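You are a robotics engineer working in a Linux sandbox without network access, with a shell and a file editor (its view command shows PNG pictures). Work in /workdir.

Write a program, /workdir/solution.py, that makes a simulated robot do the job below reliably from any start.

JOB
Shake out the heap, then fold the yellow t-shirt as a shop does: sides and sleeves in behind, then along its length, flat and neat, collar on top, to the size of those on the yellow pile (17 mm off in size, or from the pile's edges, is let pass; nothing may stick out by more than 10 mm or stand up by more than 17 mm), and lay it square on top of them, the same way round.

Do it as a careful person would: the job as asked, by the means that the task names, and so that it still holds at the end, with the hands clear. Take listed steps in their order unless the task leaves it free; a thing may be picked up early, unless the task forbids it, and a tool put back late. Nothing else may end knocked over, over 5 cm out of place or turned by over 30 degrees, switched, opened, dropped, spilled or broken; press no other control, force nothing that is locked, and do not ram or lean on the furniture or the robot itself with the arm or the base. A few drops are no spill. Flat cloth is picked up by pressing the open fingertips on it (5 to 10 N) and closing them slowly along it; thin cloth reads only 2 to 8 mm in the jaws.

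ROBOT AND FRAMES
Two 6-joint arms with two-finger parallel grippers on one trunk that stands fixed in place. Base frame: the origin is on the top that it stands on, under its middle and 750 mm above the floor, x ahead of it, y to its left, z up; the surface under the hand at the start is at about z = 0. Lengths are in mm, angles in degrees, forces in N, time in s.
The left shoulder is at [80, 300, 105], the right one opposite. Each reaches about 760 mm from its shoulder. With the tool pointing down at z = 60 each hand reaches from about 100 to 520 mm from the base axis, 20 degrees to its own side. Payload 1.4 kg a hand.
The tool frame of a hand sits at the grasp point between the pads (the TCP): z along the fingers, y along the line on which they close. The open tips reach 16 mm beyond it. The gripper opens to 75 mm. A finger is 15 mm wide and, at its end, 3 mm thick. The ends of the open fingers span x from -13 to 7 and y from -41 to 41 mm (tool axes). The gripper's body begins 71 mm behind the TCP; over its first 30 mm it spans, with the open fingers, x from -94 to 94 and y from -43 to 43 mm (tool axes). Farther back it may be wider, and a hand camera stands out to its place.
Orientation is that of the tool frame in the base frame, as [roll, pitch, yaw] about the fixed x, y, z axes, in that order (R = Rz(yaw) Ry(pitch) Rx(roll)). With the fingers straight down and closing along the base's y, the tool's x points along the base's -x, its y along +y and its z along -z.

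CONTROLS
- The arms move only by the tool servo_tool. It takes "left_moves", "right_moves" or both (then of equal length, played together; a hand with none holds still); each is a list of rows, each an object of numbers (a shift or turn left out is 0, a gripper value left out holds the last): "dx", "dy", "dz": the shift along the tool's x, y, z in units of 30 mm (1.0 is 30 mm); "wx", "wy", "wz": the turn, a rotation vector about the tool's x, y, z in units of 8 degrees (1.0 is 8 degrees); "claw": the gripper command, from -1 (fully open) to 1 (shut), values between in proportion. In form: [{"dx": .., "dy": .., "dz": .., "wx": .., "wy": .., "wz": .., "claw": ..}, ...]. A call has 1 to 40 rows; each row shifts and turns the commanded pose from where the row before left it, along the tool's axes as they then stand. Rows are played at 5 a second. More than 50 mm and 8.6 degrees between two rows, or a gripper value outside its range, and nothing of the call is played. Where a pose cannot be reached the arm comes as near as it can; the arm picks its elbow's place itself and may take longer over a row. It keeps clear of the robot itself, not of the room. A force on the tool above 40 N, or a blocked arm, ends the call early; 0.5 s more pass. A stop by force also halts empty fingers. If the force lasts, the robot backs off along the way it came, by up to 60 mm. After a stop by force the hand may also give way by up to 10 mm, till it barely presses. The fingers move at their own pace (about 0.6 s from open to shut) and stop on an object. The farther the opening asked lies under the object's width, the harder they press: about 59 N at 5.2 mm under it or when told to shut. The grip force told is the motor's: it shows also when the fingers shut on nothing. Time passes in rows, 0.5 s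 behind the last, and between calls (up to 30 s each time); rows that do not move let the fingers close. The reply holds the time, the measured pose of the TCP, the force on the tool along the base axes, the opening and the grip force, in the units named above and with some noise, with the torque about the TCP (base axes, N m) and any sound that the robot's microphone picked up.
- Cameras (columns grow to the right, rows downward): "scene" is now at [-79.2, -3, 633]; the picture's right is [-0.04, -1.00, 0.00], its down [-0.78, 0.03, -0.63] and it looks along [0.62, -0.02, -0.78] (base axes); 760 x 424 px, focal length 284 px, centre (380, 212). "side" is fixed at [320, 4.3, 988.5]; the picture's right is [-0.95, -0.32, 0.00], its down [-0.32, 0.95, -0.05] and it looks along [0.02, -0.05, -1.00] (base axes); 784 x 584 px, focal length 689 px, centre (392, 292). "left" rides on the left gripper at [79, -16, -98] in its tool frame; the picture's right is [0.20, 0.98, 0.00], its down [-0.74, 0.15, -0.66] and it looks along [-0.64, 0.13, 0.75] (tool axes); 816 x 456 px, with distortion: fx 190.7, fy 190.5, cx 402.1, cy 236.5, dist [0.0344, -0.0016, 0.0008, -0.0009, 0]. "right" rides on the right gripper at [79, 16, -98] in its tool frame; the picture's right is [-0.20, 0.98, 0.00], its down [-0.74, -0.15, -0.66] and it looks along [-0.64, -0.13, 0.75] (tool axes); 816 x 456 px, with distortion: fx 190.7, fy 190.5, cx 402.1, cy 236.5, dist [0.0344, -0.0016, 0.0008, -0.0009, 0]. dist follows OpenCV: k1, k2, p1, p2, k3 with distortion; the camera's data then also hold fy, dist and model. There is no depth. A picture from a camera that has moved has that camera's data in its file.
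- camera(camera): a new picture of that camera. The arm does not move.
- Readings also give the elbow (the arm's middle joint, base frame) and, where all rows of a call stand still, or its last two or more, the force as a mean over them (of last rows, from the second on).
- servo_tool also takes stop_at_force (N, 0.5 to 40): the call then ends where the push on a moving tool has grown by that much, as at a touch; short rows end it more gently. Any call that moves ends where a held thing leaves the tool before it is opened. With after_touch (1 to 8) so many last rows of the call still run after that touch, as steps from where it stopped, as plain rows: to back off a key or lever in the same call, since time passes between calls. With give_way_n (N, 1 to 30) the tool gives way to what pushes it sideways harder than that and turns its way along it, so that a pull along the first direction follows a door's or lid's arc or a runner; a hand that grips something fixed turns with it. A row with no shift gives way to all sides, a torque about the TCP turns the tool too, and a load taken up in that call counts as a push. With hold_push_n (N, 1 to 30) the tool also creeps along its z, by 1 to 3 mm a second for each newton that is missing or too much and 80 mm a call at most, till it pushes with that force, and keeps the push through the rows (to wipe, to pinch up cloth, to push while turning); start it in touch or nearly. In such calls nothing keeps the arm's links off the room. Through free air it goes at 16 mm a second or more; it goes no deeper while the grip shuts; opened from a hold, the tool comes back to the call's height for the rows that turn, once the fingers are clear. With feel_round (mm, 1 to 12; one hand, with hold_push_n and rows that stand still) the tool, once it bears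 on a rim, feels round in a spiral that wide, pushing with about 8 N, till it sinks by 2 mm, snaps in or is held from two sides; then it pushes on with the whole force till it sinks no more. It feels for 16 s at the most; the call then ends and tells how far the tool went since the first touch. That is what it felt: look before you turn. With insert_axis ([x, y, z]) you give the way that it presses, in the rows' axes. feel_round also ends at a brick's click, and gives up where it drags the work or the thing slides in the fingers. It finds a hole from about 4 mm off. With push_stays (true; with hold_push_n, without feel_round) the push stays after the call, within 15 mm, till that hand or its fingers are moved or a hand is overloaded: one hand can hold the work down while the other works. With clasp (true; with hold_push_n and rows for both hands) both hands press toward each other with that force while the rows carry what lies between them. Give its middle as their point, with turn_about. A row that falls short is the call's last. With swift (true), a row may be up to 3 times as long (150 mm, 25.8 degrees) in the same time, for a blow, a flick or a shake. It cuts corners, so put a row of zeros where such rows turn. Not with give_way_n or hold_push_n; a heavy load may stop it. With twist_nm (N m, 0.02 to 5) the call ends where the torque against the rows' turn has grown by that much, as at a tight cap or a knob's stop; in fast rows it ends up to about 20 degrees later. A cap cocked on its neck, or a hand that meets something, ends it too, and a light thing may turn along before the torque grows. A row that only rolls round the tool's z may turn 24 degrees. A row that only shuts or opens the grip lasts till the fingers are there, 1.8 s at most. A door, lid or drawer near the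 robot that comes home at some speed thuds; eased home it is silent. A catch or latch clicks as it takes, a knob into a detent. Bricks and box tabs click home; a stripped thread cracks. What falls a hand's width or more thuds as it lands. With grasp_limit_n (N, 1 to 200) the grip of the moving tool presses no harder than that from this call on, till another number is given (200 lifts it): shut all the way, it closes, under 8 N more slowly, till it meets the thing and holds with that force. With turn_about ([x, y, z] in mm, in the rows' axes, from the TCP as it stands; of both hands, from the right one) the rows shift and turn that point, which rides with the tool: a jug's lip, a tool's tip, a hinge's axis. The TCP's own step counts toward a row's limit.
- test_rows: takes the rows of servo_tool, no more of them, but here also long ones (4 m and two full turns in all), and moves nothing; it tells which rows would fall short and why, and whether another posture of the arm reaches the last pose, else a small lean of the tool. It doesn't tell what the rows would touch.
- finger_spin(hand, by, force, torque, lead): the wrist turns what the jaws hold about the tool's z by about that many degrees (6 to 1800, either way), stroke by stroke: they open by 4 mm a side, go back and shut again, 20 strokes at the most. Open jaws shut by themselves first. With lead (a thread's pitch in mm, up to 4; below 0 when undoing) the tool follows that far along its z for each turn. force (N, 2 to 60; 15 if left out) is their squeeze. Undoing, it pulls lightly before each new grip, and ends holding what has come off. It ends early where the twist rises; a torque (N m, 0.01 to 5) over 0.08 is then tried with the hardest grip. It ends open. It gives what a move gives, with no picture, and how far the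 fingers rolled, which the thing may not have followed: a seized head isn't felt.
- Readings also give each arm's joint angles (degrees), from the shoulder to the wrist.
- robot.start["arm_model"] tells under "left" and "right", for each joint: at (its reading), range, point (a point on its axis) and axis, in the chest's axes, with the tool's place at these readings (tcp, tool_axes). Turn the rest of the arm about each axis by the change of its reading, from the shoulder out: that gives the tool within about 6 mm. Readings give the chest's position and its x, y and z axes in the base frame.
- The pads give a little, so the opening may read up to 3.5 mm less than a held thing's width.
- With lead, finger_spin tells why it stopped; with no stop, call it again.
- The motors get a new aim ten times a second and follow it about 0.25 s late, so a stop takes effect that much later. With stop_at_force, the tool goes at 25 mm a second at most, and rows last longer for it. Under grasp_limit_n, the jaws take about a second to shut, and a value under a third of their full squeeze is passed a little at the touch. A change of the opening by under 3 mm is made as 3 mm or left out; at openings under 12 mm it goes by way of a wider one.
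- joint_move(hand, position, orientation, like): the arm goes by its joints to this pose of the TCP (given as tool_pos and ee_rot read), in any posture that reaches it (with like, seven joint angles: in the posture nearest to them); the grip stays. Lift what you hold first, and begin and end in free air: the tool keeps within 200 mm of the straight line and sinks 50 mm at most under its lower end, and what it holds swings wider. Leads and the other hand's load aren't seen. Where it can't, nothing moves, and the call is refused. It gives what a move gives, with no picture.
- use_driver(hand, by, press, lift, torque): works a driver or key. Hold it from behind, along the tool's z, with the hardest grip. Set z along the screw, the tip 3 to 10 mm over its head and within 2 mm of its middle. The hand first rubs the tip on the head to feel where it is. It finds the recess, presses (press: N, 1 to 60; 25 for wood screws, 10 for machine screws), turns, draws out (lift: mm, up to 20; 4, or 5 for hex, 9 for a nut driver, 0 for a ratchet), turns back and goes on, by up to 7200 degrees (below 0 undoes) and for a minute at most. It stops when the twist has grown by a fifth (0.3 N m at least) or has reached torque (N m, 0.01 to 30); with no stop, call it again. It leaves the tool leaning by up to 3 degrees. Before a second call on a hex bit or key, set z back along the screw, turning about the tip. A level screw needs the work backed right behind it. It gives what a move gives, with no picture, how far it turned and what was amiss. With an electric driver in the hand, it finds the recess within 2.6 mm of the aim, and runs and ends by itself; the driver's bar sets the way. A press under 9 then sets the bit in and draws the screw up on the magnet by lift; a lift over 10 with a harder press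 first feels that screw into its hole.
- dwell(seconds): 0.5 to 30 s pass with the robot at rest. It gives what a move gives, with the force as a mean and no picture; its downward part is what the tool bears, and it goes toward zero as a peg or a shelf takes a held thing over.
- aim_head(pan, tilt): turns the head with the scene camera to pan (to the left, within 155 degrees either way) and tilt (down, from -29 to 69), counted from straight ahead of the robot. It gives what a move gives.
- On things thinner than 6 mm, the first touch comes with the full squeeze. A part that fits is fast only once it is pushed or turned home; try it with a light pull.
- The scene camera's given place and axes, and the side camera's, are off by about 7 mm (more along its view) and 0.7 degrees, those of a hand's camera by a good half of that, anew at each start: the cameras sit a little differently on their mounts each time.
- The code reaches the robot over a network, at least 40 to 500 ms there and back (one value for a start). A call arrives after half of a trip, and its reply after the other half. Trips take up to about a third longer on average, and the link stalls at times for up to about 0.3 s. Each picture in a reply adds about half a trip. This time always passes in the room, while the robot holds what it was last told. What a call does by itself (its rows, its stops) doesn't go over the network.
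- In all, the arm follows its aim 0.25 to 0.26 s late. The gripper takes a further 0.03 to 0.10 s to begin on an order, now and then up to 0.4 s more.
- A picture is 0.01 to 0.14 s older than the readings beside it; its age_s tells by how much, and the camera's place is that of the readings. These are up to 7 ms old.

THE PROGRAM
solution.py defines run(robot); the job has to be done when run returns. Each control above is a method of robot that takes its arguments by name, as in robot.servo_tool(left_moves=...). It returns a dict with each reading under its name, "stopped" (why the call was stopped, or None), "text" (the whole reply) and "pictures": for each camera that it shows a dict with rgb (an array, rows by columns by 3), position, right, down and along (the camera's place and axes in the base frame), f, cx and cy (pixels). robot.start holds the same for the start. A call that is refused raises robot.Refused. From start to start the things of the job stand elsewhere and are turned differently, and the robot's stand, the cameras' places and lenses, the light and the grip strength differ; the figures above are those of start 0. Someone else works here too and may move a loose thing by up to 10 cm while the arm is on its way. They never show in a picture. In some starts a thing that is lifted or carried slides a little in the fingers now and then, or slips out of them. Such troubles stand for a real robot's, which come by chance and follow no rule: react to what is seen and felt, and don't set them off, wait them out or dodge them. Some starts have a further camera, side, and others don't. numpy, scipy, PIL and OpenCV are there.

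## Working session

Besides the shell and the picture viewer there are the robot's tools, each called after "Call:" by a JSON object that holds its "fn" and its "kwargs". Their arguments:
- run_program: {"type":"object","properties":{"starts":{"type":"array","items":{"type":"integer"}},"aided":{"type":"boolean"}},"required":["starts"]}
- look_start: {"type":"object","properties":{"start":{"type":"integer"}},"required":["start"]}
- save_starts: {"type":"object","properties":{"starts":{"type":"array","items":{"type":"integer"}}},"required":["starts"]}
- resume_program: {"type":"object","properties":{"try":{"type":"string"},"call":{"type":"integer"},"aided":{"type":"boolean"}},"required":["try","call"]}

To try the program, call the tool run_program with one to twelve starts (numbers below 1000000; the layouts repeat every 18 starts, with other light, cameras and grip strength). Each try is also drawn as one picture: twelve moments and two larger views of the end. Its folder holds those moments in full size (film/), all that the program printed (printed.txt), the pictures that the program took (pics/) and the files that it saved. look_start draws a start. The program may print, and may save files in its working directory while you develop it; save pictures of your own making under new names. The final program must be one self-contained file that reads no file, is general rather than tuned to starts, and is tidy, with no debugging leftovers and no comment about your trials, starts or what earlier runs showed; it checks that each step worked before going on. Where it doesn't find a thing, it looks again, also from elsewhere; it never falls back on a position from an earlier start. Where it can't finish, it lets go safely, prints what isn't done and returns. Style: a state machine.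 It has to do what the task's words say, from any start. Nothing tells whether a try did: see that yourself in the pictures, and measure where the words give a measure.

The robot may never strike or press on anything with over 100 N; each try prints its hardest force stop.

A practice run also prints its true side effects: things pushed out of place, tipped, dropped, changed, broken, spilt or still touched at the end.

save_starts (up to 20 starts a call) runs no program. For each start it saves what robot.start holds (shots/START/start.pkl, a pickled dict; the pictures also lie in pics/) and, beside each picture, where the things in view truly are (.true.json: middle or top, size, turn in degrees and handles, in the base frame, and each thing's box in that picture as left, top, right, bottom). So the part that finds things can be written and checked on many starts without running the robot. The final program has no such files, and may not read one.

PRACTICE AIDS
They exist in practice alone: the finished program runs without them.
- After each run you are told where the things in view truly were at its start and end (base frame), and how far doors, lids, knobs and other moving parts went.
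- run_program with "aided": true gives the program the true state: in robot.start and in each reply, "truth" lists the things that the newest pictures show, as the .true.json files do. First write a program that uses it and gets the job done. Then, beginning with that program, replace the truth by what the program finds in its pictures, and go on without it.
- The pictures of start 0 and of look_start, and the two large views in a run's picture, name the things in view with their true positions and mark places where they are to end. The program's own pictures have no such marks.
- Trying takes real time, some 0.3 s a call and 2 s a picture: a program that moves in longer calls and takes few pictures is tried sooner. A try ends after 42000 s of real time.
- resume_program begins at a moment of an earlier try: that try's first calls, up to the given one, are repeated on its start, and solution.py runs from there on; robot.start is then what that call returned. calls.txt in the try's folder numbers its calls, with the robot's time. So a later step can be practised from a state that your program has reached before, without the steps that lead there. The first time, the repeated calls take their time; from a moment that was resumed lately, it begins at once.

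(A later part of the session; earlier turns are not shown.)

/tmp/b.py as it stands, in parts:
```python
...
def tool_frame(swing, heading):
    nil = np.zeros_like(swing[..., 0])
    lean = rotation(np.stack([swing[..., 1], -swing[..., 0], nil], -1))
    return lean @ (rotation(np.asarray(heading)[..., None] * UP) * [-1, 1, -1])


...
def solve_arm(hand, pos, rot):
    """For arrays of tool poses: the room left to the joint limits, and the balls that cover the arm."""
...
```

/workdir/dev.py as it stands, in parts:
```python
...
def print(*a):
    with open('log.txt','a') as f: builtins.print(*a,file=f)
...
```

```bash
cd /workdir; cat src/a_arm.py; sed -n 274,284p src/e_job.py; cat /tmp/t.py; cat pics.py
```

```text
"""Shakes out a heaped t-shirt, folds it as a shop does and lays it on the pile of folded ones."""
import contextlib
import re

import cv2
import numpy as np
from scipy import ndimage
from scipy.spatial.transform import Rotation

# ------------------------------------------------------------------ geometry

UP = np.array([0.0, 0.0, 1.0])


def unit(v):
    v = np.asarray(v, float)
    return v / np.maximum(np.linalg.norm(v, axis=-1, keepdims=True), 1e-9)


def direction(degrees):
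    return np.array([np.cos(np.radians(degrees)), np.sin(np.radians(degrees))])


def bearing(v):
    return float(np.degrees(np.arctan2(v[1], v[0])))


def wrap(degrees):
    return (degrees + 180.0) % 360.0 - 180.0


def at(xy, z):
    return np.array([xy[0], xy[1], z], float)


def turn2(degrees):
    c, s = direction(degrees)
    return np.array([[c, -s], [s, c]])


def rotation(vectors):
    """Rotation matrices for an array of rotation vectors in degrees."""
    vectors = np.asarray(vectors, float)
    return Rotation.from_rotvec(vectors.reshape(-1, 3), degrees=True).as_matrix().reshape(vectors.shape + (3,))


def rotation_vector(matrices):
    return Rotation.from_matrix(matrices).as_rotvec(degrees=True)


def attitude(heading, lean=0.0, toward=None):
    """A hand's attitude: the swing of its fingertips from straight down (x, y), and its heading.

    The fingers close across the heading, and the hand's camera rides behind it."""
    return np.append(lean * direction(heading if toward is None else toward), heading)


def tool_frame(swing, heading):
    nil = np.zeros_like(swing[..., 0])
    lean = rotation(np.stack([swing[..., 1], -swing[..., 0], nil], -1))
    return lean @ (rotation(np.asarray(heading)[..., None] * UP) * [-1, 1, -1])


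def attitude_of(frame):
    z = frame[:, 2]
    swing = unit(z[:2]) * np.degrees(np.arccos(np.clip(-z[2], -1, 1)))
    return np.append(swing, bearing(-tool_frame(swing, 0.0).T[0] @ frame[:, :2] * [-1, -1]))


# ------------------------------------------------------------------ the arms

HANDS = ("left", "right")
SIDE = {"left": 1.0, "right": -1.0}
OTHER = {"left": "right", "right": "left"}
UPPER_ARM, FOREARM, FOREARM_BEND, WRIST, HAND, HAND_OFFSET = 264.0, 252.2, 13.8, 74.0, 166.3, 44.0
JOINT_RANGE = np.array([[-148, 148], [-88, 118], [2, 175], [-88, 88], [-88, 88], [-118, 118]], float)
TIP = 16.0
# Balls (x, y, z, radius) that cover the gripper and its camera, in the left tool's frame.
HAND_BALLS = np.array([[-4, 0, 8, 10], [-8, 53, -36, 11], [-12, -52, -28, 14], [-82, 46, -57, 11],
                       [-85, -51, -60, 12], [-45, 0, -140, 30], [90, -20, -103, 10], [29, -10, -120, 8]], float)
# Radii of the balls on the wrist, its motor, the forearm from its end to its heel, the elbow and the upper arm.
ARM_RADII = np.array([41, 41, 56, 30, 54, 54, 80, 43, 43], float)
BALL_RADII = np.concatenate([HAND_BALLS[:, 3], ARM_RADII])


def shoulder(hand):
    return np.array([60.0, 300.0 * SIDE[hand], 105.0])


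def solve_arm(hand, pos, rot):
    """For arrays of tool poses: the room left to the joint limits, and the balls that cover the arm."""
    x, z = rot[..., 0], rot[..., 2]
    base = shoulder(hand)
    wrist = pos - HAND * z - HAND_OFFSET * x
    w = wrist - base
    out = unit(w * [1, 1, 0])
    across = np.stack([-out[..., 1], out[..., 0], out[..., 2]], -1)
    pitch = np.arctan2((z * out).sum(-1), z[..., 2])
    pitch = np.where(pitch < -np.pi / 2, pitch + 2 * np.pi, pitch)
    sin, cos = np.sin(pitch)[..., None], np.cos(pitch)[..., None]
    r = (w * out).sum(-1) - 20.0 - WRIST * sin[..., 0]
    h = w[..., 2] - WRIST * cos[..., 0]
    span = np.hypot(r, h)
    bend = np.arccos(np.clip((span ** 2 - UPPER_ARM ** 2 - FOREARM ** 2) / (2 * UPPER_ARM * FOREARM), -1, 1))
    lift = np.arctan2(r, h) - np.arctan2(FOREARM * np.sin(bend), UPPER_ARM + FOREARM * np.cos(bend))
    unrolled = cos * out - sin * UP
    roll = np.arctan2((np.cross(unrolled, x) * z).sum(-1), (unrolled * x).sum(-1))
    joints = np.degrees(np.stack([np.arctan2(out[..., 1], out[..., 0]), lift, bend, pitch - lift - bend,
                                  np.arcsin(np.clip((z * across).sum(-1), -1, 1)), roll], -1))
    joints += [0, 0, FOREARM_BEND, -FOREARM_BEND, 0, 0]
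    slack = np.minimum(joints - JOINT_RANGE[:, 0], JOINT_RANGE[:, 1] - joints).min(-1)
    slack = np.minimum(slack, (UPPER_ARM + FOREARM - span) / 2)
    root = base + 20.0 * out
    elbow = root + UPPER_ARM * (np.sin(lift)[..., None] * out + np.cos(lift)[..., None] * UP)
    crook = (lift + bend + np.radians(FOREARM_BEND - 90))[..., None]
    heel = elbow + 60.0 * (np.sin(crook) * out + np.cos(crook) * UP)
    knuckle = wrist - WRIST * (sin * out + cos * UP)
    local = HAND_BALLS[:, :3] * [1, SIDE[hand], 1]
    on_hand = pos[..., None, :] + local @ np.swapaxes(rot, -1, -2)
    on_arm = np.stack([wrist, wrist - 62 * unrolled, knuckle, (2 * knuckle + elbow) / 3, (knuckle + 2 * elbow) / 3,
                       heel, elbow, (2 * elbow + root) / 3, (elbow + 2 * root) / 3], -2)
    return slack, np.concatenate([on_hand, on_arm], -2)


def body_gap(hand, balls):
    """Distance of an arm from the head's post, the arms' bases and plates, and its own upper arm."""
    n = len(HAND_BALLS)
    x, y, z = balls[..., 0], balls[..., 1], balls[..., 2]
    post = np.minimum(np.hypot(x + 0.3 * z, y) - 34, np.sqrt(x * x + y * y + np.maximum(z - 71, 0) ** 2) - 48)
    ahead, above = (x - 60) ** 2, np.maximum(z - 95, 0) ** 2
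    plates = np.sqrt(ahead + np.maximum(abs(abs(y) - 300) - 87, 0) ** 2 + z * z) - 68
    other = np.sqrt(ahead + (y + 300 * SIDE[hand]) ** 2 + above) - 73
    own = np.sqrt(ahead + (y - 300 * SIDE[hand]) ** 2 + above) - 73
    gap = (np.minimum(post, other) - BALL_RADII).min(-1)
    gap = np.minimum(gap, (np.minimum(own, plates) - BALL_RADII)[..., :n + 3].min(-1))
    return np.minimum(gap, ball_gap(balls[..., :n, :], balls[..., -3:, :], BALL_RADII[:n], BALL_RADII[-3:]))


def ball_gap(a, b, radii_a=BALL_RADII, radii_b=BALL_RADII):
    square = (a * a).sum(-1)[..., :, None] + (b * b).sum(-1)[..., None, :] - 2 * a @ np.swapaxes(b, -1, -2)
    return (np.sqrt(np.maximum(square, 0)) - radii_a[:, None] - radii_b).min((-1, -2))

        return self.roomiest(option(*stance) for stance in CORNER_STANCES)

    def shoulder_excess(self, side):
        """How far the shoulder of a side that is turned in will lie outside the pile's width."""
        view = self.look_at_shirt()
        grid = raster((CUFF - 15, CUFF + 95), (0.0, 170.0), 1.0) * [1, side]
        reach = (side * grid[..., 1] * view.shows(view.cloth, raised(self.shirt.place(grid), 8.0))).max(1)
        log('=   side', side, I(reach[::10]))
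        return np.percentile(reach, 80) + SPRING_BACK - PILE_HALF[1]

import sys; sys.path.insert(0,'/workdir')
from pics import *
ims=[];lab=[]
for n in sys.argv[1].split(','):
    A=listing('runs/'+n.replace('_','_start'))
    S=[e for e in A if e[0] in sys.argv[2].split(',') and e[2] in sys.argv[3].split(',')]
    S=S[eval('slice(%s)'%sys.argv[4])] if len(sys.argv)>4 else S
    ims+=[np.clip(top(load(e[3]),(60,620),(-280,280),4,1.0)*1.2,0,255).astype(np.uint8) for e in S]; lab+=[n[4:]+e[0]+e[4][:6] for e in S]
montage(ims,6,330,'v/a.png',lab)
"""pictures of a run by state: usage pics.py RUN STATE CAMERA which(last/first/all) [starts] [max]"""
import sys,glob,re,cv2,numpy as np
from montage import montage
from vis import load,top
def listing(d):
    """(state, visit, camera, file, log line) for every picture"""
    txt=open(d+'/log.txt').read()
    files={c:sorted(glob.glob(d+f'/pics/*_{c}.png')) for c in ('scene','side','left','right')}
    files={c:f[max(len(f)-txt.count('] camera '+c),0):] for c,f in files.items()}
    out=[]; state=None; visit=0
    for l in open(d+'/log.txt'):
        m=re.match(r'= (\w+) t=',l)
        if m: state=m[1]; visit+=1
        m=re.search(r'\] camera (\w+)',l)
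        if m and files[m[1]]: out.append((state,visit,m[1],files[m[1]].pop(0),l))
    return out
def dirs(run): return sorted(glob.glob(f'runs/{run}_*'),key=lambda s:int(s.split('start')[-1].split('_')[0]))
```

```bash
cd /workdir; cat > /tmp/c266.py <<'E'
exec(open('/workdir/devx.py').read())
def balls(h,p,a):
    a=np.array(a,float); return solve_arm(h,np.array(p,float),tool_frame(a[:2],a[2]))[1]
for (pl,al,pr,ar) in (([431,-80,168],[34,-19,32],[219,-61,140],[7,33,29]),([457,-58,259],[45,-21,37],[233,-59,220],[9,40,38])):
    L,R=balls('left',pl,al),balls('right',pr,ar)
    d=np.linalg.norm(L[:,None]-R[None],axis=-1)-BALL_RADII[:,None]-BALL_RADII
    for k in np.argsort(d.ravel())[:4]: print(np.unravel_index(k,d.shape),d.ravel()[k].round())
    ar=np.array(ar,float); F=tool_frame(ar[:2],ar[2]); print('left cam in right tool',((L[6]-pr)@F).round(), 'left wristmotor',((L[9]-pr)@F).round())
E
python /tmp/c266.py; cat dry5.py | head -80
```

```text
(np.int64(6), np.int64(3)) 19.0
(np.int64(6), np.int64(5)) 43.0
(np.int64(6), np.int64(8)) 50.0
(np.int64(6), np.int64(9)) 50.0
left cam in right tool [-93. -51. -95.] left wristmotor [-246.    9. -139.]
(np.int64(6), np.int64(3)) 8.0
(np.int64(7), np.int64(3)) 59.0
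(np.int64(6), np.int64(9)) 60.0
(np.int64(6), np.int64(5)) 62.0
left cam in right tool [-102.  -55.  -76.] left wristmotor [-256.   14.  -97.]
exec(open('/workdir/dry4.py').read().split("if __name__=='__main__':\n for")[0])
g=globals(); realFolded=Folded
EDGES={'shallow':((0,492),(90,425),(180,190),(-90,900)),'plain':((0,555),(90,425),(180,190),(-90,900)),'slant':((-45,895),(45,398),(135,428),(-135,350))}
def J(kind):
    j=job(); prep(j); j.pile_size=np.array([227,187.]); g['table_edges']=lambda v:[(direction(a),o) for a,o in EDGES[kind]]; j.survey(); j.top=lambda:0; return j
for kind in sys.argv[1:] or EDGES:
    j=J(kind); B=j.bench; print('=====',kind,I(B.origin),B.heading)
    for half,tilt,dep in ((240,0,215),(225,4,260),(150,0,420),(165,30,390),(165,-30,330),(220,0,340),(220,20,400),(190,-24,300)):
        j=J(kind); j.arms.move([j.abreast(400,half,490)]); j.half_span=half; j.drape=D(tilt=tilt,middle=-2*tilt,depth=dep)
        show(f'lay {half} {tilt} {dep}',j,j.lay_lower_edge)
    for holder in HANDS:
      for L in (200,320,520):
        j=J(kind); j.holder=holder; j.holds_end=True; j.arms.move([Leg({holder:Goal(np.array([300,50*SIDE[holder],30.]),attitude(-40*SIDE[holder]),0.)},free=True)])
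        j.look_at_hanging=lambda h:D(t=(0,550-L)); j.take=lambda f:tip_take(j,*((-20,-60) if kind=='slant' and j.holder=='left' else (20,30)))(f); show(f'hang {holder} {L}',j,j.hang)
        if L>400:
            j.tauten=lambda *a:j.arms.move([j.abreast(400,230,490)]) or 230; show('  stretch',j,j.stretch); show('  trade',j,j.trade)
    for name in ('turn_over','spread'):
        j=J(kind); j.arms.gap=dict(left=0.,right=0.); j.arms.move([j.along_hem(BASE,420,146,490,82)]); j.half_span=146; show(name,j,getattr(j,name))
    for fr in (Frame((330,-110),66),Frame((330,0),0),B.moved(122,0)):
        j=J(kind); sp=j.spots(fr,{h:(0,SIDE[h]*142,-90*SIDE[h]) for h in HANDS},34.)
        j.take=lambda f:j.pinch(sp,None); j.half_span=142; j.look_at_hanging=lambda h:D(depths=lambda:[0],print_depth=lambda:None)
        show(f'take {I(fr.origin)} {fr.heading} {[I(s.att) for s in sp.values()]}',j,j.take_hem)
    def take(f,*a):
        sp=f(None); j.pinch(sp,None); return sp
    for reach,vv in ((180,0),(220,0),(210,-22),(210,22)):
        j=J(kind); j.shirt=B.moved(130,vv,-vv/5); j.sides_open=list(HANDS); j.take=take
        g['lying']=lambda *a:D(border=lambda ax,sg,*k:np.array([[u,sg*reach] for u in range(240,340,5)],float),edge=lambda ax,sg,lo,hi:[(158 if lo<100 else 110)*sg])
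        show(f'side {reach}',j,j.fold_side); show('side',j,j.fold_side)
    for hx,hy,off,e in ((120,12,((3,-20),(0,-10)),80),(135,0,((0,0),(0,0)),78),(125,-10,((-12,-8),(-10,12)),80),(135,0,((5,10),(5,-10)),82)):
        j=J(kind); j.shirt=B.moved(hx,hy,1); j.offset={h:np.array(o,float) for h,o in zip(HANDS,off)}
        g['Spread']=lambda sc,f,h:D(frame=f,length=430,half=88,shape=D(edge=lambda ax,sg,*k:[e*sg if ax else 0],width=lambda *a:176))
        j.take=take; j.shoulder_corner=lambda h,f,g:np.array([358,92*SIDE[h]])
        show(f'len {off}',j,j.fold_length)
    for o in ((372,0,188),(405,-10,175)):
        j=J(kind); j.shirt=B.moved(*o); g['Folded']=lambda sc,f,h:D(frame=f); show('flatten',j,j.flatten)
        j.pile=B.moved(*PARKED); j.sight_rim=lambda:(j.arms.move([Leg(j.rim_goal(j.pile,150,10,22.)),Leg(j.rim_goal(j.pile,70,6))]),j.pile)[1]
        j.arms.move([j.rest(high=True)]); show('slide',j,lambda:j.slide_tray(Frame((392,-225 if kind=='plain' else -260),1)))
        j.find_pile=lambda:D(light=0,sample=lambda *a:np.ones((175,164))); j.picture=lambda c:D(light=0,sample=lambda *a:np.zeros((175,164)))
        j.arms.move([j.rest(high=True)]); realShape=Shape; g['Shape']=lambda *a:D(tip=lambda w,d:np.array([12,-47*np.sign(w[1])])); show('sight',j,j.sight_pile); g['Shape']=realShape
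        g['lying']=lambda *a:D(edge=lambda ax,sg,*k:[88*sg if ax else -108]); j.take=take
        show('stack',j,j.stack); show('pats',j,j.flatten_stack); show('above',j,lambda:(j.look_from_above(),j.arms.move([j.rest(high=True)])))
```

```bash
cd /workdir; cat /tmp/laid.py; cat /tmp/neck.py; python /tmp/neck.py 072; python /tmp/laid.py 072; grep -h "laid\|truly\|stacked\|bundle" runs/072_start*/log.txt | cut -c1-260
```

```text
import sys; sys.path.insert(0,'/workdir')
from pics import *
for _f in sorted(glob.glob('/workdir/src/[a-c]_*.py')): exec(open(_f).read())
ims=[];lab=[]
for d in dirs(sys.argv[1]):
    A=listing(d); f=lambda st,c:[e for e in A if e[0]==st and e[2]==c]
    if not f('flatten_stack','scene'): continue
    vb=View(load(f('sight_pile','scene')[0][3])); fr=Folded(vb,pile_guess(vb,PILE_TOP),(PILE_TOP-6,RIM_TOP)).frame
    for v in (vb,View(load(f('stack','scene')[-1][3]))):
        g=raster((-170,150),(-150,150),0.9)[::-1,::-1]
        px=lambda uv:(int((150-uv[1])/.9),int((150-uv[0])/.9))
        P=raised(fr.place(g),PILE_TOP+8); im=np.clip(np.stack([v.sample(v.picture['rgb'][...,k],P) for k in (2,1,0)],-1)*1.25,0,255).astype(np.uint8).copy()
        cv2.rectangle(im,px((114.5,94.5)),px((-114.5,-94.5)),(255,255,255),1)
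        ims.append(im); lab.append(d[-3:])
montage(ims,6,320,'v/a.png',lab)
import sys,glob,json,re,numpy as np
for run in sys.argv[1:]:
  for d in sorted(glob.glob(f'runs/{run}_start*')):
    L=open(d+'/log.txt').read().split('\n')
    for i,l in enumerate(L):
        if not l.startswith('= check_stack'): continue
        T=[json.loads(x.split('TRUTH ')[1]) for x in L[i:i+7] if 'TRUTH' in x]
        if len(T)<2: continue
        s=T[0]; p=max([t for t in T if t['name'].startswith('folded')],key=lambda t:t['centre'][2]); a=np.radians(p['yaw']-90); R=np.array([[np.cos(a),-np.sin(a)],[np.sin(a),np.cos(a)]])
        f=lambda P:np.round((np.array(P)[...,:2]-p['centre'][:2])@R).astype(int).tolist()
        j=max(k for k in range(i) if L[k].startswith('= stack t'))
        j0=max(k for k in range(i) if L[k].startswith('= sight_pile t'))
        print(d[-3:],'far',f(s['corners'])[2:], [x[4:] for x in L[j0:i] if x.startswith('=   f')])
        k=[k for k in range(j,i) if 'across' in L[k]][0]
        for x in L[k:i+2]:
            m=re.search(r' n(\[.*?\])',x)
            if m: print('     neck',f(eval(m[1])),eval(m[1])[2],end='')
            m=re.findall(r'\| ([lr])\d+ (\[.*?\]) e(\[.*?\]).*? g([\d.]+)',x)
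            if len(m)==2 and eval(m[0][1])[2]<120: print('   hands',[(h,f(eval(q)),eval(q)[2],e,g) for h,q,e,g in m],end='')
        print()
256 far [[117, -92], [125, 77]] ['felt right [-5, -3] -3', 'felt left [-2, 1] -2', 'fold end [-102, 68]', 'fold end [-103, -72]']
     neck [-105, 5] 77   hands [('l', [75, 68], 88, '[201,-10,-185]', '7.3'), ('r', [80, -68], 83, '[205,0,-189]', '7.6')]     neck [-88, -2] 47     neck [-88, -2] 47     neck [-84, 2] 47     neck [-86, 0] 47     neck [-86, 0] 47
257 far [[105, 87], [-84, 103]] ['felt right [5, -13] -5', 'felt left [5, -10] 7', 'fold end [-96, 69]', 'fold end [-101, -70]']
     neck [-126, 24] 64   hands [('l', [68, 62], 95, '[201,-12,-187]', '7.7'), ('r', [69, -77], 80, '[203,-9,-190]', '7.6')]     neck [-103, 23] 49     neck [-103, 23] 49     neck [-104, 25] 49     neck [-105, 25] 48     neck [-105, 25] 48
259 far [[124, -74], [101, 86]] ['felt right [13, -20] -6', 'felt right [14, -20] -6', 'felt left [8, -22] 7', 'felt left [4, -18] 10', 'fold end [-98, 65]', 'fold end [-102, -68]']
     neck [-95, -30] 79   hands [('l', [57, 63], 100, '[201,12,-186]', '7.1'), ('r', [78, -71], 82, '[206,17,-186]', '7.6')]     neck [-86, -30] 47     neck [-86, -30] 47     neck [-88, -30] 47     neck [-92, -32] 47     neck [-92, -32] 47
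263 far [[111, -86], [109, 76]] ['felt right [2, -7] -1', 'felt left [4, 13] -12', 'fold end [-102, 62]', 'fold end [-102, -61]']
     neck [-119, 17] 57   hands [('l', [75, 74], 74, '[203,-3,-189]', '7.3'), ('r', [76, -63], 83, '[205,2,-191]', '7.3')]     neck [-108, 7] 47     neck [-108, 7] 47     neck [-109, 6] 48     neck [-108, 6] 47     neck [-108, 6] 47
265 far [[108, -91], [105, 90]] ['felt right [-2, 6] -4', 'felt left [-10, -1] 6', 'fold end [-108, 65]', 'fold end [-102, -68]']
     neck [-128, 4] 66   hands [('l', [68, 50], 96, '[204,-7,-185]', '8.3'), ('r', [77, -66], 81, '[204,7,-189]', '7.2')]     neck [-98, 4] 47     neck [-98, 4] 47     neck [-97, 3] 47     neck [-99, 3] 47     neck [-99, 3] 47
268 far [[117, -83], [110, 86]] ['felt right [19, -24] -4', 'felt right [22, -26] -5', 'felt left [21, -14] -1', 'felt left [21, -14] 1', 'fold end [-103, 61]', 'fold end [-98, -60]']
     neck [-128, -8] 68   hands [('l', [68, 61], 90, '[203,-3,-186]', '7.3'), ('r', [71, -73], 82, '[204,0,-188]', '7.4')]     neck [-92, -13] 47     neck [-92, -13] 47     neck [-92, -13] 47     neck [-96, -13] 47     neck [-96, -13] 47
269 far [[108, 78], [-111, 82]] ['felt right [-2, 5] -3', 'felt left [-1, 9] -6', 'fold end [-105, 72]', 'fold end [-112, -76]']
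     neck [-120, -8] 42   hands [('l', [75, 65], 84, '[200,-21,-185]', '5.0'), ('r', [75, -66], 83, '[201,1,-189]', '5.5')]     neck [-132, -14] 31     neck [-132, -14] 31     neck [-130, -12] 29     neck [-132, -10] 26     neck [-132, -10] 26
=   bundle [209, 203, 183] [395, -17] misfit [-14, 19] bulge 2
=   bundle [212, 177, 186] [401, 2] misfit [-11, -7] bulge 4
=   laid top 99.0 corners [[-91,74,51],[-74,-99,54],[84,76,60],[90,-86,54]] neck [-88,-2] centre [20,-8] pile [385.0,-234.0] 87.0
=   stacked bare [218, 177] print [4, 2] over [[17, -12], [-6, 10]] bulge 4
=   truly top 77.0 corners [[-87,80,54],[-74,-100,53],[125,77,60],[117,-92,70]] neck [-86,0] centre [27,-9] pile [385.0,-234.0] 87.0
=   bundle [206, 187, 174] [392, 13] misfit [-17, 3] bulge 4
=   laid top 92.0 corners [[-106,79,39],[-102,-75,50],[76,82,52],[80,-99,61]] neck [-103,23] centre [5,-4] pile [403.0,-231.0] 88.0
=   stacked bare [218, 178] print [-21, 7] over [[4, -1], [15, 11]] bulge 8
=   truly top 78.0 corners [[-84,103,46],[-99,-83,48],[105,87,60],[95,-104,55]] neck [-105,25] centre [6,-4] pile [403.0,-231.0] 88.0
=   bundle [203, 184, 189] [374, 18] misfit [-20, 0] bulge 5
=   laid top 95.0 corners [[-89,79,57],[-80,-84,63],[79,77,60],[93,-83,53]] neck [-86,-30] centre [13,-10] pile [393.0,-247.0] 92.0
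=   bundle [206, 168, 186] [382, 2] misfit [-17, -16] bulge 3
=   laid top 91.0 corners [[-123,61,49],[-100,-87,53],[78,77,56],[91,-82,62]] neck [-108,7] centre [8,-5] pile [392.0,-239.0] 89.0
=   stacked bare [223, 180] print [-18, 4] over [[6, 1], [-6, 12]] bulge 3
=   truly top 76.0 corners [[-109,75,50],[-98,-91,54],[109,76,50],[111,-86,62]] neck [-108,6] centre [12,-6] pile [392.0,-239.0] 89.0
=   bundle [214, 178, 179] [392, 5] misfit [-9, -6] bulge 2
=   laid top 90.0 corners [[-101,75,55],[-93,-94,58],[84,86,73],[88,-85,60]] neck [-98,4] centre [8,-3] pile [391.0,-213.0] 89.0
=   stacked bare [218, 177] print [-12, 2] over [[4, -4], [-5, 12]] bulge 2
=   truly top 76.0 corners [[-96,82,53],[-87,-102,52],[105,90,56],[108,-91,60]] neck [-99,3] centre [10,-3] pile [391.0,-213.0] 89.0
=   bundle [202, 170, 186] [371, 25] misfit [-21, -14] bulge 2
=   laid top 91.0 corners [[-90,78,54],[-84,-91,62],[83,89,61],[91,-82,53]] neck [-92,-13] centre [15,3] pile [414.0,-231.0] 89.0
=   stacked bare [230, 187] print [-5, -1] over [[7, -7], [8, 7]] bulge 3
=   truly top 78.0 corners [[-95,76,55],[-87,-92,56],[110,86,67],[117,-83,59]] neck [-96,-13] centre [18,4] pile [414.0,-231.0] 89.0
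=   bundle [228, 192, 188] [378, 22] misfit [5, 8] bulge 6
=   laid top 92.0 corners [[-114,78,48],[-106,-103,48],[83,76,64],[82,-108,75]] neck [-132,-14] centre [2,-14] pile [396.0,-208.0] 86.0
=   stacked bare [227, 184] print [-30, -13] over [[4, 15], [1, 32]] bulge 4
=   truly top 75.0 corners [[-111,82,48],[-106,-104,34],[108,78,59],[97,-115,59]] neck [-132,-10] centre [4,-16] pile [396.0,-208.0] 86.0
```

View /workdir/v/a.png

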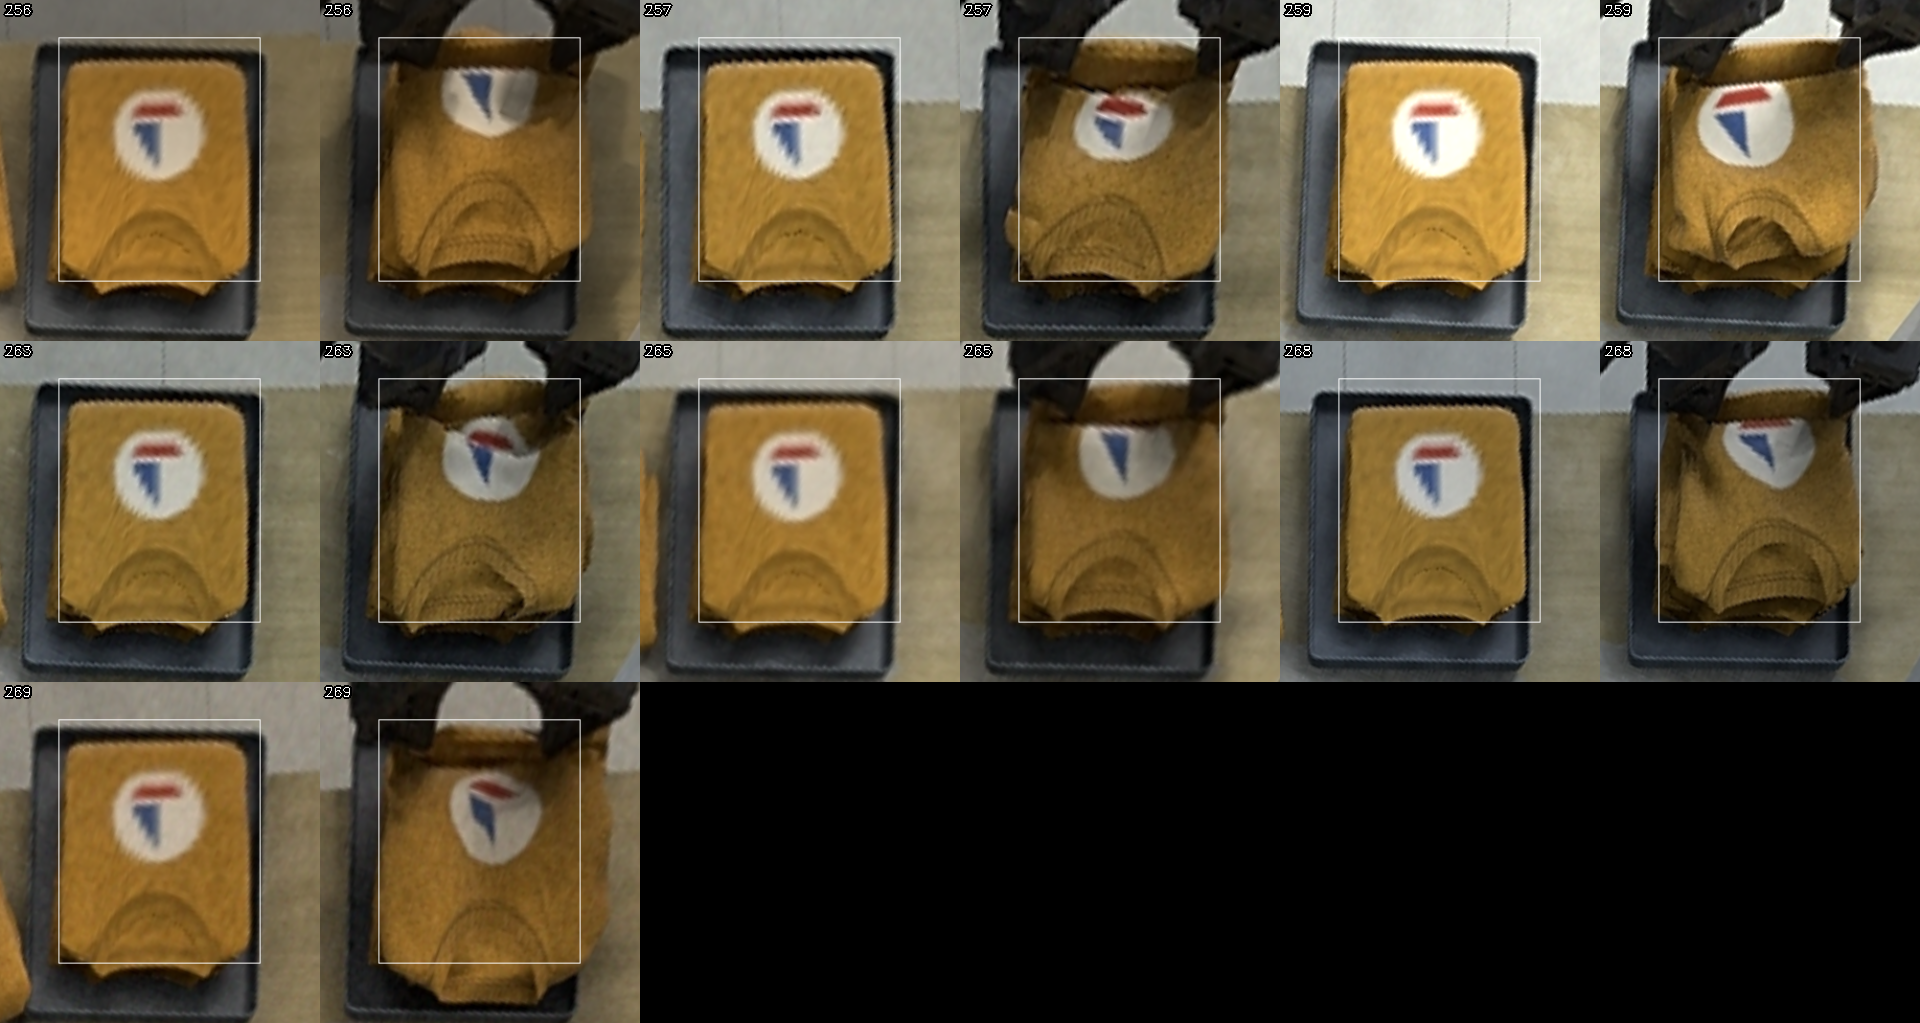

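```bash
cd /workdir; cat /tmp/sides.py; grep -H "=   spread\|=   strip\|=   corners\|=   bundle\|=   cuff" runs/072_start*/log.txt | sed 's/runs.072_start//; s/.log.txt:=//' | cut -c1-200
```

```text
import sys; sys.path.insert(0,'/workdir')
from pics import *
for _f in sorted(glob.glob('/workdir/src/[a-c]_*.py')): exec(open(_f).read())
ims=[];lab=[]
def tile(f,fr):
    v=View(load(f)); g=raster((-40,480),(-260,260),1.3)[::-1,::-1]
    px=lambda uv:(int((260-uv[1])/1.3),int((480-uv[0])/1.3))
    P=raised(fr.place(g),8); im=np.clip(np.stack([v.sample(v.picture['rgb'][...,k],P) for k in (2,1,0)],-1)*1.25,0,255).astype(np.uint8).copy()
    for s in (1,-1): cv2.line(im,px((0,78*s)),px((420,90*s)),(255,255,255),1)
    return im
for d in dirs(sys.argv[1]):
    if d[-3:] not in sys.argv[2].split(','): continue
    A=listing(d); f=lambda st,c:[e for e in A if e[0]==st and e[2]==c]
    txt=open(d+'/log.txt').read(); m=re.findall(r'spread (\[.*?\]) (\[.*?\])\n= fold_side',txt)[0]; fr=Frame(eval(m[1]),eval(m[0])[-1])
    S=f('fold_side','scene'); vs=sorted({e[1] for e in S})[:2]
    fs=[S[0][3],[e for e in S if e[1]==vs[0]][-1][3],[e for e in S if e[1]==vs[1]][0][3],[e for e in S if e[1]==vs[1]][-1][3],f('fold_length','scene')[0][3]]
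    ims+=[tile(x,fr) for x in fs]; lab+=[d[-3:]]*5
montage(ims,5,390,'v/a.png',lab)
253   spread [394, 157, 248, 180, -1] [145, -3]
253   cuff [328, 245]
253   cuff [352, -173]
253   strip [416, 93, -1] [139, -5] [[91, -90], [93, -94], [95, -94], [93, -91]]
253   corners [[351, 94], [342, -97]] across [67, -60]
253   corners [[351, 93], [341, -97]] across [67, -60]
253   bundle [209, 203, 183] [395, -17] misfit [-14, 19] bulge 2
256   spread [444, 160, 190, 178, 2] [131, -8]
256   cuff [366, 189]
256   cuff [360, -169]
256   cuff [348, -169]
256   strip [429, 83, 1] [131, -8] [[73, -79], [84, -85], [91, -84], [100, -75]]
256   corners [[360, 95], [374, -91]] across [58, -55]
256   corners [[361, 103], [363, -103]] across [58, -55]
256   bundle [212, 177, 186] [401, 2] misfit [-11, -7] bulge 4
257   spread [382, 161, 238, 200, 1] [132, 7]
257   cuff [326, 235]
257   cuff [338, -195]
257   strip [390, 88, -3] [131, 16] [[79, -83], [89, -89], [95, -91], [99, -84]]
257   corners [[373, 101], [348, -92]] across [56, -61]
257   corners [[367, 119], [347, -92]] across [56, -61]
257   bundle [206, 187, 174] [392, 13] misfit [-17, 3] bulge 4
259   spread [420, 143, 170, 162, 5] [113, 15]
259   spread [404, 148, 166, 176, 2] [121, 16]
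259   cuff [342, 163]
259   cuff [322, 169]
259   cuff [334, -171]
259   cuff [320, -165]
259   strip [408, 89, 3] [123, 8] [[80, -88], [89, -89], [92, -88], [92, -85]]
259   corners [[341, 100], [340, -101]] across [54, -64]
259   corners [[346, 102], [337, -109]] across [54, -64]
259   bundle [203, 184, 189] [374, 18] misfit [-20, 0] bulge 5
263   spread [445, 159, 222, 238, 6] [126, -17]
263   cuff [342, 203]
263   cuff [316, -231]
263   strip [434, 84, 4] [122, -16] [[79, -85], [85, -85], [87, -84], [92, -79]]
263   corners [[330, 88], [367, -92]] across [51, -60]
263   corners [[338, 76], [363, -102]] across [51, -60]
263   bundle [206, 168, 186] [382, 2] misfit [-17, -16] bulge 3
265   spread [439, 155, 204, 180, 0] [141, 5]
265   cuff [346, 203]
265   cuff [326, 215]
265   cuff [358, -167]
265   strip [430, 84, -1] [132, 10] [[73, -81], [86, -85], [89, -93], [86, -91]]
265   strip [428, 84, -1] [129, 10] [[73, -81], [86, -85], [89, -92], [89, -92]]
265   corners [[362, 103], [353, -89]] across [58, -57]
265   corners [[351, 107], [348, -97]] across [58, -57]
265   bundle [214, 178, 179] [392, 5] misfit [-9, -6] bulge 2
266   spread [439, 161, 230, 206, 17] [150, -96]
266   cuff [270, 211]
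268   spread [414, 152, 200, 226, 4] [124, 11]
268   cuff [286, 195]
268   cuff [290, -223]
268   strip [412, 85, 5] [117, 2] [[83, -86], [86, -85], [85, -85], [83, -86]]
268   corners [[355, 90], [350, -89]] across [58, -59]
268   corners [[356, 93], [360, -85]] across [58, -59]
268   bundle [202, 170, 186] [371, 25] misfit [-21, -14] bulge 2
269   spread [408, 145, 162, 188, 6] [133, -2]
269   cuff [370, 165]
269   cuff [308, -185]
269   strip [412, 93, 3] [126, 3] [[80, -83], [94, -97], [104, -91], [106, -72]]
269   strip [409, 93, 4] [128, -1] [[82, -78], [95, -97], [101, -94], [106, -78]]
269   strip [407, 93, 4] [127, -1] [[80, -74], [94, -98], [101, -95], [105, -79]]
269   corners [[341, 106], [350, -87]] across [56, -55]
269   corners [[338, 107], [331, -102]] across [56, -55]
269   bundle [228, 192, 188] [378, 22] misfit [5, 8] bulge 6
```

```bash
cd /workdir; cat /tmp/tr.py; cat /tmp/tr2.py; python /tmp/tr.py 072 | cut -c1-200 | head -150
```

```text
import sys,glob,re,numpy as np
N=['H0','H1','C0','C1','N']
def who(P,p):
    d=np.linalg.norm(P-p,axis=1); k=d.argmin(); return N[k],int(d[k])
def parse(d):
    L=open(d+'/log.txt').read().split('\n'); pos={}; out=[]; st=None; P=None; nscene=0
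    for i,l in enumerate(L):
        m=re.match(r'= (\w+) t=',l)
        if m:
            st=m[1]
            if out and out[-1].get('next') in (None,'choose_regrip') : out[-1]['next']=st
        for h,q in re.findall(r'\| ([lr])\d+ (\[.*?\])',l): pos[h]=np.array(eval(q))
        m=re.search(r'camera scene +(\[\[.*?\]\]) n(\[.*?\])',l)
        if '] camera scene' in l: nscene+=1
        if m: P=np.array(eval(m[1])+[eval(m[2])])
        if l.startswith('=   hang') and P is not None:
            f=eval(l.split('mid ')[1]); out.append(dict(st=st,l=who(P,pos['l']),r=who(P,pos['r']),f=f,h=int(re.search(r'half (\d+)',l)[1]),P=P.copy(),pos=dict(pos),area=int(re.search(r'area (\d+)',l)[1]),pic=nscene,line=l))
    return out
if __name__=='__main__':
  for run in sys.argv[1:]:
    for d in sorted(glob.glob(f'runs/{run}_start*')):
        print(d[-3:])
        for e in parse(d):
            if e['st']=='stretch':
                free=sorted([(int(z),int(y),n) for n,(x,y,z) in zip(N,e['P'])])[:3]
                print('   ',e['l'],e['r'],'h',e['h'],e['f'],'a',e['area'],[f'{n}:y{y},z{z}' for z,y,n in free],e.get('next'))
exec(open('/tmp/tr.py').read().split("if __name__")[0])
import collections
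def cls(e):
    a,b=sorted([e['l'][0],e['r'][0]])
    if a[0]==b[0]: return a[0]*2 if a!=b else 'same'
    if b=='N': return a[0]+'N'
    return 'diag' if a[1]==b[1] else 'side'
T=collections.defaultdict(collections.Counter); rows=[]
for run in sys.argv[1:]:
    for d in sorted(glob.glob(f'runs/{run}_start*')):
        E=parse(d)
        for i,e in enumerate(E):
            if e['st']=='stretch':
                nx=[x for x in E[i+1:i+4] if x['st'] in('stretch','take_hem')]
                if not nx: continue
                n=nx[0]; res=cls(n)+('*' if n.get('next') in('lay_lower_edge','spread','turn_over') else '')
                hold=''
                if e.get('next')=='trade':
                    t=E[i+1]; h='l' if t['pos']['l'][2]>t['pos']['r'][2] else 'r'; hold=e[h][0][0]
                    free=sorted([(int(z),n_) for n_,(x,y,z) in zip(N,t['P']) if n_ not in(e['l'][0],e['r'][0])])[:2]
                    free0=sorted([(int(z),n_) for n_,(x,y,z) in zip(N,e['P']) if n_ not in(e['l'][0],e['r'][0])])[:2]
                    rows.append((cls(e),hold,res,d[-3:],h,e[h],e['r' if h=='l' else 'l'],'h',e['h'],e['f'],'a',e['area'],free0,free))
                T[cls(e),e.get('next'),hold][res]+=1
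for k in sorted(T,key=str): print(k,dict(T[k]))
for r in sorted(rows): print(*r)
253
    ('C0', 12) ('C1', 11) h 238 [0, 235, 294, 0, 14] a 71 ['H0:y-137,z232', 'H1:y161,z242', 'N:y-6,z439'] lay_lower_edge
    ('C1', 19) ('H1', 11) h 253 [20, 152, 252, 82, 2] a 45 ['C0:y-58,z270', 'H0:y-56,z321', 'N:y172,z385'] trade
254
    ('C0', 9) ('H0', 17) h 212 [-40, 166, 240, 6, -41] a 37 ['H1:y-51,z314', 'C1:y128,z476', 'H0:y-201,z479'] trade
    ('C0', 11) ('H1', 17) h 179 [36, 167, 192, 162, -15] a 45 ['H0:y-75,z241', 'H1:y-169,z477', 'C0:y169,z492'] trade
    ('C0', 11) ('H0', 13) h 199 [24, 137, 228, 138, 19] a 38 ['H1:y-93,z364', 'C0:y193,z493', 'C1:y54,z496'] trade
    ('C0', 11) ('H1', 5) h 181 [30, 160, 234, 122, -5] a 45 ['H0:y-85,z238', 'C1:y37,z475', 'H1:y-177,z489'] trade
    ('C0', 10) ('H0', 29) h 220 [18, 133, 222, 158, 42] a 37 ['H1:y-67,z336', 'C1:y64,z470', 'H0:y-210,z475'] trade
    ('C0', 11) ('H1', 20) h 181 [20, 146, 252, 114, -16] a 44 ['H0:y-139,z287', 'H1:y-172,z480', 'C1:y19,z488'] trade
    ('C0', 11) ('H0', 20) h 213 [20, 131, 210, 151, 27] a 37 ['H1:y-65,z337', 'C1:y48,z472', 'H0:y-197,z476'] trade
    ('C0', 12) ('H1', 17) h 177 [12, 92, 306, 39, -19] a 28 ['H0:y-64,z440', 'H1:y-174,z477', 'C0:y170,z497'] untwist
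256
    ('C0', 19) ('H0', 34) h 242 [26, 219, 330, 78, -44] a 75 ['C1:y-91,z216', 'N:y149,z316', 'H1:y-20,z331'] trade
    ('C0', 20) ('C1', 31) h 220 [-6, 230, 276, 5, -4] a 67 ['H1:y107,z233', 'H0:y-182,z253', 'N:y12,z409'] lay_lower_edge
257
    ('C0', 22) ('H0', 94) h 218 [36, 198, 306, 58, -44] a 68 ['C1:y-41,z213', 'N:y165,z369', 'H1:y-119,z379'] trade
    ('C0', 21) ('C1', 18) h 194 [4, 279, 288, -6, -33] a 80 ['H1:y132,z194', 'H0:y-167,z202', 'N:y55,z447'] lay_lower_edge
259
    ('C0', 56) ('H0', 30) h 241 [26, 200, 246, 111, -23] a 61 ['C1:y-47,z253', 'H1:y-46,z316', 'N:y174,z388'] trade
    ('C0', 43) ('C1', 32) h 198 [-10, 261, 276, 5, -4] a 78 ['H1:y85,z195', 'H0:y-201,z254', 'N:y68,z435'] lay_lower_edge
    ('C0', 39) ('H0', 28) h 259 [40, 187, 360, 24, 2] a 66 ['C1:y-63,z242', 'H1:y-38,z336', 'N:y160,z368'] trade
    ('C0', 40) ('C1', 23) h 194 [28, 125, 240, 145, -28] a 42 ['H1:y-131,z384', 'N:y20,z426', 'C0:y184,z453'] trade
    ('C0', 39) ('H1', 56) h 178 [32, 222, 222, 124, -100] a 65 ['C1:y-63,z178', 'N:y128,z346', 'H1:y-168,z436'] trade
    ('C0', 36) ('C1', 22) h 220 [2, 267, 246, 24, 17] a 76 ['H1:y152,z222', 'H0:y-138,z275', 'N:y18,z430'] lay_lower_edge
    ('H1', 37) ('H0', 45) h 132 [34, 336, 204, 36, -145] a 90 ['N:y-17,z105', 'C1:y-128,z153', 'C0:y146,z159'] trade
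    ('N', 29) ('H0', 28) h 220 [28, 182, 228, 30, 40] a 40 ['C1:y29,z290', 'H1:y-18,z365', 'C0:y229,z450'] trade
    ('N', 30) ('C1', 23) h 139 [12, 252, 228, 31, -27] a 60 ['H0:y-96,z239', 'H1:y140,z246', 'C0:y207,z427'] lay_lower_edge
262
    ('C0', 71) ('H0', 73) h 219 [30, 185, 234, 93, -23] a 57 ['C1:y-26,z246', 'H1:y-68,z313', 'N:y183,z397'] trade
    ('C0', 71) ('H1', 41) h 170 [22, 113, 294, 98, -59] a 34 ['H0:y-204,z274', 'N:y87,z411', 'C1:y-175,z424'] untwist
    ('C0', 68) ('H0', 45) h 240 [18, 173, 240, 129, 4] a 56 ['C1:y-45,z267', 'H1:y-41,z283', 'N:y180,z390'] trade
    ('C0', 73) ('H1', 54) h 175 [40, 269, 216, 71, -45] a 87 ['C1:y95,z148', 'H0:y-207,z254', 'N:y205,z385'] trade
    ('C1', 62) ('H1', 45) h 239 [16, 135, 336, 55, 32] a 46 ['H0:y-78,z299', 'C0:y-56,z304', 'N:y173,z415'] trade
    ('C1', 66) ('H0', 50) h 194 [-10, 270, 246, 120, 32] a 96 ['C0:y142,z158', 'H1:y-181,z208', 'N:y218,z401'] trade
    ('C0', 41) ('H0', 48) h 241 [24, 158, 336, 25, 40] a 50 ['C1:y-39,z280', 'H1:y-44,z284', 'N:y186,z405'] trade
    ('C0', 45) ('H1', 52) h 180 [32, 116, 300, 101, -56] a 39 ['H0:y-177,z228', 'N:y98,z424', 'C1:y-151,z428'] trade
    ('C0', 43) ('H0', 57) h 233 [32, 172, 348, 1, 13] a 52 ['C1:y-30,z244', 'N:y184,z396', 'C0:y244,z447'] trade
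263
    ('C0', 41) ('H0', 36) h 234 [32, 173, 282, 49, 6] a 48 ['C1:y-18,z275', 'H1:y-37,z331', 'N:y195,z424'] trade
    ('C0', 31) ('C1', 59) h 157 [40, 123, 192, 102, -14] a 28 ['H1:y-44,z273', 'H0:y-124,z426', 'C1:y-161,z438'] untwist
    ('C0', 42) ('H0', 43) h 218 [28, 151, 264, 64, -8] a 43 ['C1:y-49,z287', 'H1:y-50,z326', 'N:y168,z426'] trade
    ('C0', 50) ('C1', 52) h 178 [-2, 254, 222, 4, 2] a 61 ['H0:y-127,z215', 'H1:y67,z249', 'C1:y-169,z453'] trade
    ('H1', 11) ('C1', 42) h 221 [-6, 218, 252, 115, 92] a 71 ['C0:y162,z276', 'N:y-62,z303', 'H0:y35,z337'] trade
    ('C0', 33) ('C1', 52) h 199 [-4, 256, 264, 9, 22] a 75 ['H1:y136,z221', 'H0:y-136,z225', 'N:y47,z428'] lay_lower_edge
264
    ('C1', 9) ('H0', 17) h 142 [-40, 120, 228, 106, -2] a 35 ['H1:y18,z309', 'N:y131,z328', 'C0:y175,z453'] trade
    ('N', 28) ('H0', 19) h 200 [24, 140, 276, 43, 30] a 38 ['H1:y-34,z315', 'C0:y235,z410', 'N:y192,z462'] trade
    ('N', 28) ('C1', 8) h 140 [-22, 383, 228, 12, 87] a 94 ['H1:y40,z88', 'H0:y-96,z183', 'C0:y126,z263'] lay_lower_edge
    ('H1', 23) ('H0', 35) h 121 [18, 412, 210, 44, -91] a 103 ['N:y-4,z56', 'C0:y116,z136', 'C1:y-155,z147'] trade
    ('N', 46) ('H0', 29) h 238 [36, 170, 294, -1, 29] a 45 ['C1:y20,z295', 'H1:y-57,z354', 'C0:y235,z438'] trade
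    ('N', 59) ('C1', 13) h 160 [0, 298, 198, 21, -33] a 68 ['H0:y-133,z195', 'H1:y89,z211', 'C0:y170,z433'] trade
    ('H1', 60) ('C1', 12) h 222 [-6, 160, 222, 161, 72] a 50 ['C0:y178,z287', 'H0:y80,z339', 'N:y-64,z355'] trade
    ('H0', 35) ('C1', 12) h 181 [-40, 257, 192, 102, 135] a 81 ['C0:y17,z113', 'H1:y160,z284', 'N:y-108,z308'] trade
    ('H0', 47) ('N', 90) h 241 [-32, 160, 360, -9, -27] a 48 ['H1:y94,z329', 'C1:y17,z359', 'C0:y-157,z402'] trade
    ('H1', 47) ('N', 87) h 183 [-14, 238, 342, 36, 55] a 84 ['C1:y-112,z219', 'H0:y176,z298', 'C0:y-155,z368'] trade
265
    ('H1', 28) ('C1', 24) h 223 [-36, 208, 222, 139, 108] a 58 ['C0:y65,z225', 'H0:y37,z330', 'N:y-96,z411'] trade
    ('C0', 37) ('C1', 24) h 221 [-2, 264, 282, 3, -11] a 79 ['H1:y132,z201', 'H0:y-162,z210', 'C0:y207,z454'] lay_lower_edge
266
    ('C0', 17) ('H0', 56) h 219 [38, 144, 312, 82, 10] a 53 ['C1:y-168,z289', 'H1:y-14,z299', 'N:y63,z345'] trade
    ('H1', 17) ('H0', 52) h 137 [-4, 223, 294, 60, 13] a 69 ['N:y55,z241', 'C1:y-144,z275', 'C0:y163,z328'] trade
    ('H1', 15) ('C1', 36) h 202 [-6, 139, 258, 127, 60] a 43 ['C0:y158,z324', 'H0:y33,z346', 'N:y-85,z367'] trade
    ('C0', 4) ('C1', 35) h 203 [-8, 263, 324, 11, 34] a 85 ['H0:y-165,z228', 'H1:y143,z230', 'N:y-13,z440'] lay_lower_edge
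    ('H1', 46) ('H0', 28) h 118 [-30, 311, 252, 54, 107] a 87 ['N:y-11,z109', 'C0:y131,z168', 'C1:y-148,z183'] trade
    ('H1', 47) ('C1', 41) h 222 [-20, 215, 228, 98, 39] a 63 ['C0:y61,z194', 'N:y-161,z323', 'H0:y41,z376'] trade
    ('C0', 51) ('C1', 44) h 180 [24, 205, 258, 11, 7] a 51 ['H0:y-26,z262', 'H1:y178,z399', 'N:y-1,z404'] trade
    ('C0', 53) ('H0', 63) h 172 [8, 251, 204, 28, -2] a 63 ['C1:y-59,z213', 'N:y149,z311', 'H0:y-184,z434'] trade
268
    ('H1', 52) ('C1', 23) h 193 [-16, 258, 234, 75, 98] a 79 ['C0:y128,z170', 'N:y-99,z286', 'H1:y180,z445'] trade
    ('C0', 22) ('C1', 24) h 200 [4, 221, 252, 10, 37] a 59 ['H0:y-83,z267', 'H1:y190,z291', 'N:y25,z404'] lay_lower_edge
269
    ('N', 19) ('H1', 21) h 235 [38, 161, 294, 41, 37] a 48 ['H0:y-66,z305', 'C0:y16,z317', 'C1:y198,z463'] trade
    ('N', 23) ('C0', 36) h 142 [-8, 332, 270, 10, 41] a 85 ['H0:y128,z156', 'H1:y-155,z185', 'C1:y133,z452'] lay_lower_edge
```

```bash
cd /workdir; ls runs | cut -c1-3 | sort | uniq -c | awk '$1>3{printf "%s:%s ",$2,$1}'; echo; python /tmp/tr2.py $(ls runs | cut -c1-3 | sort | uniq -c | awk '$1>5 && $2>40{printf "%s ",$2}') 2>&1 | cut -c1-210 | head -210
```

```text
005:12 007:4 023:12 024:9 025:12 043:12 044:12 046:12 055:12 061:12 062:12 063:12 064:12 065:12 067:12 069:12 072:12 
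Traceback (most recent call last):
  File "/tmp/tr2.py", line 11, in <module>
    E=parse(d)
  File "<string>", line 17, in parse
IndexError: list index out of range
```

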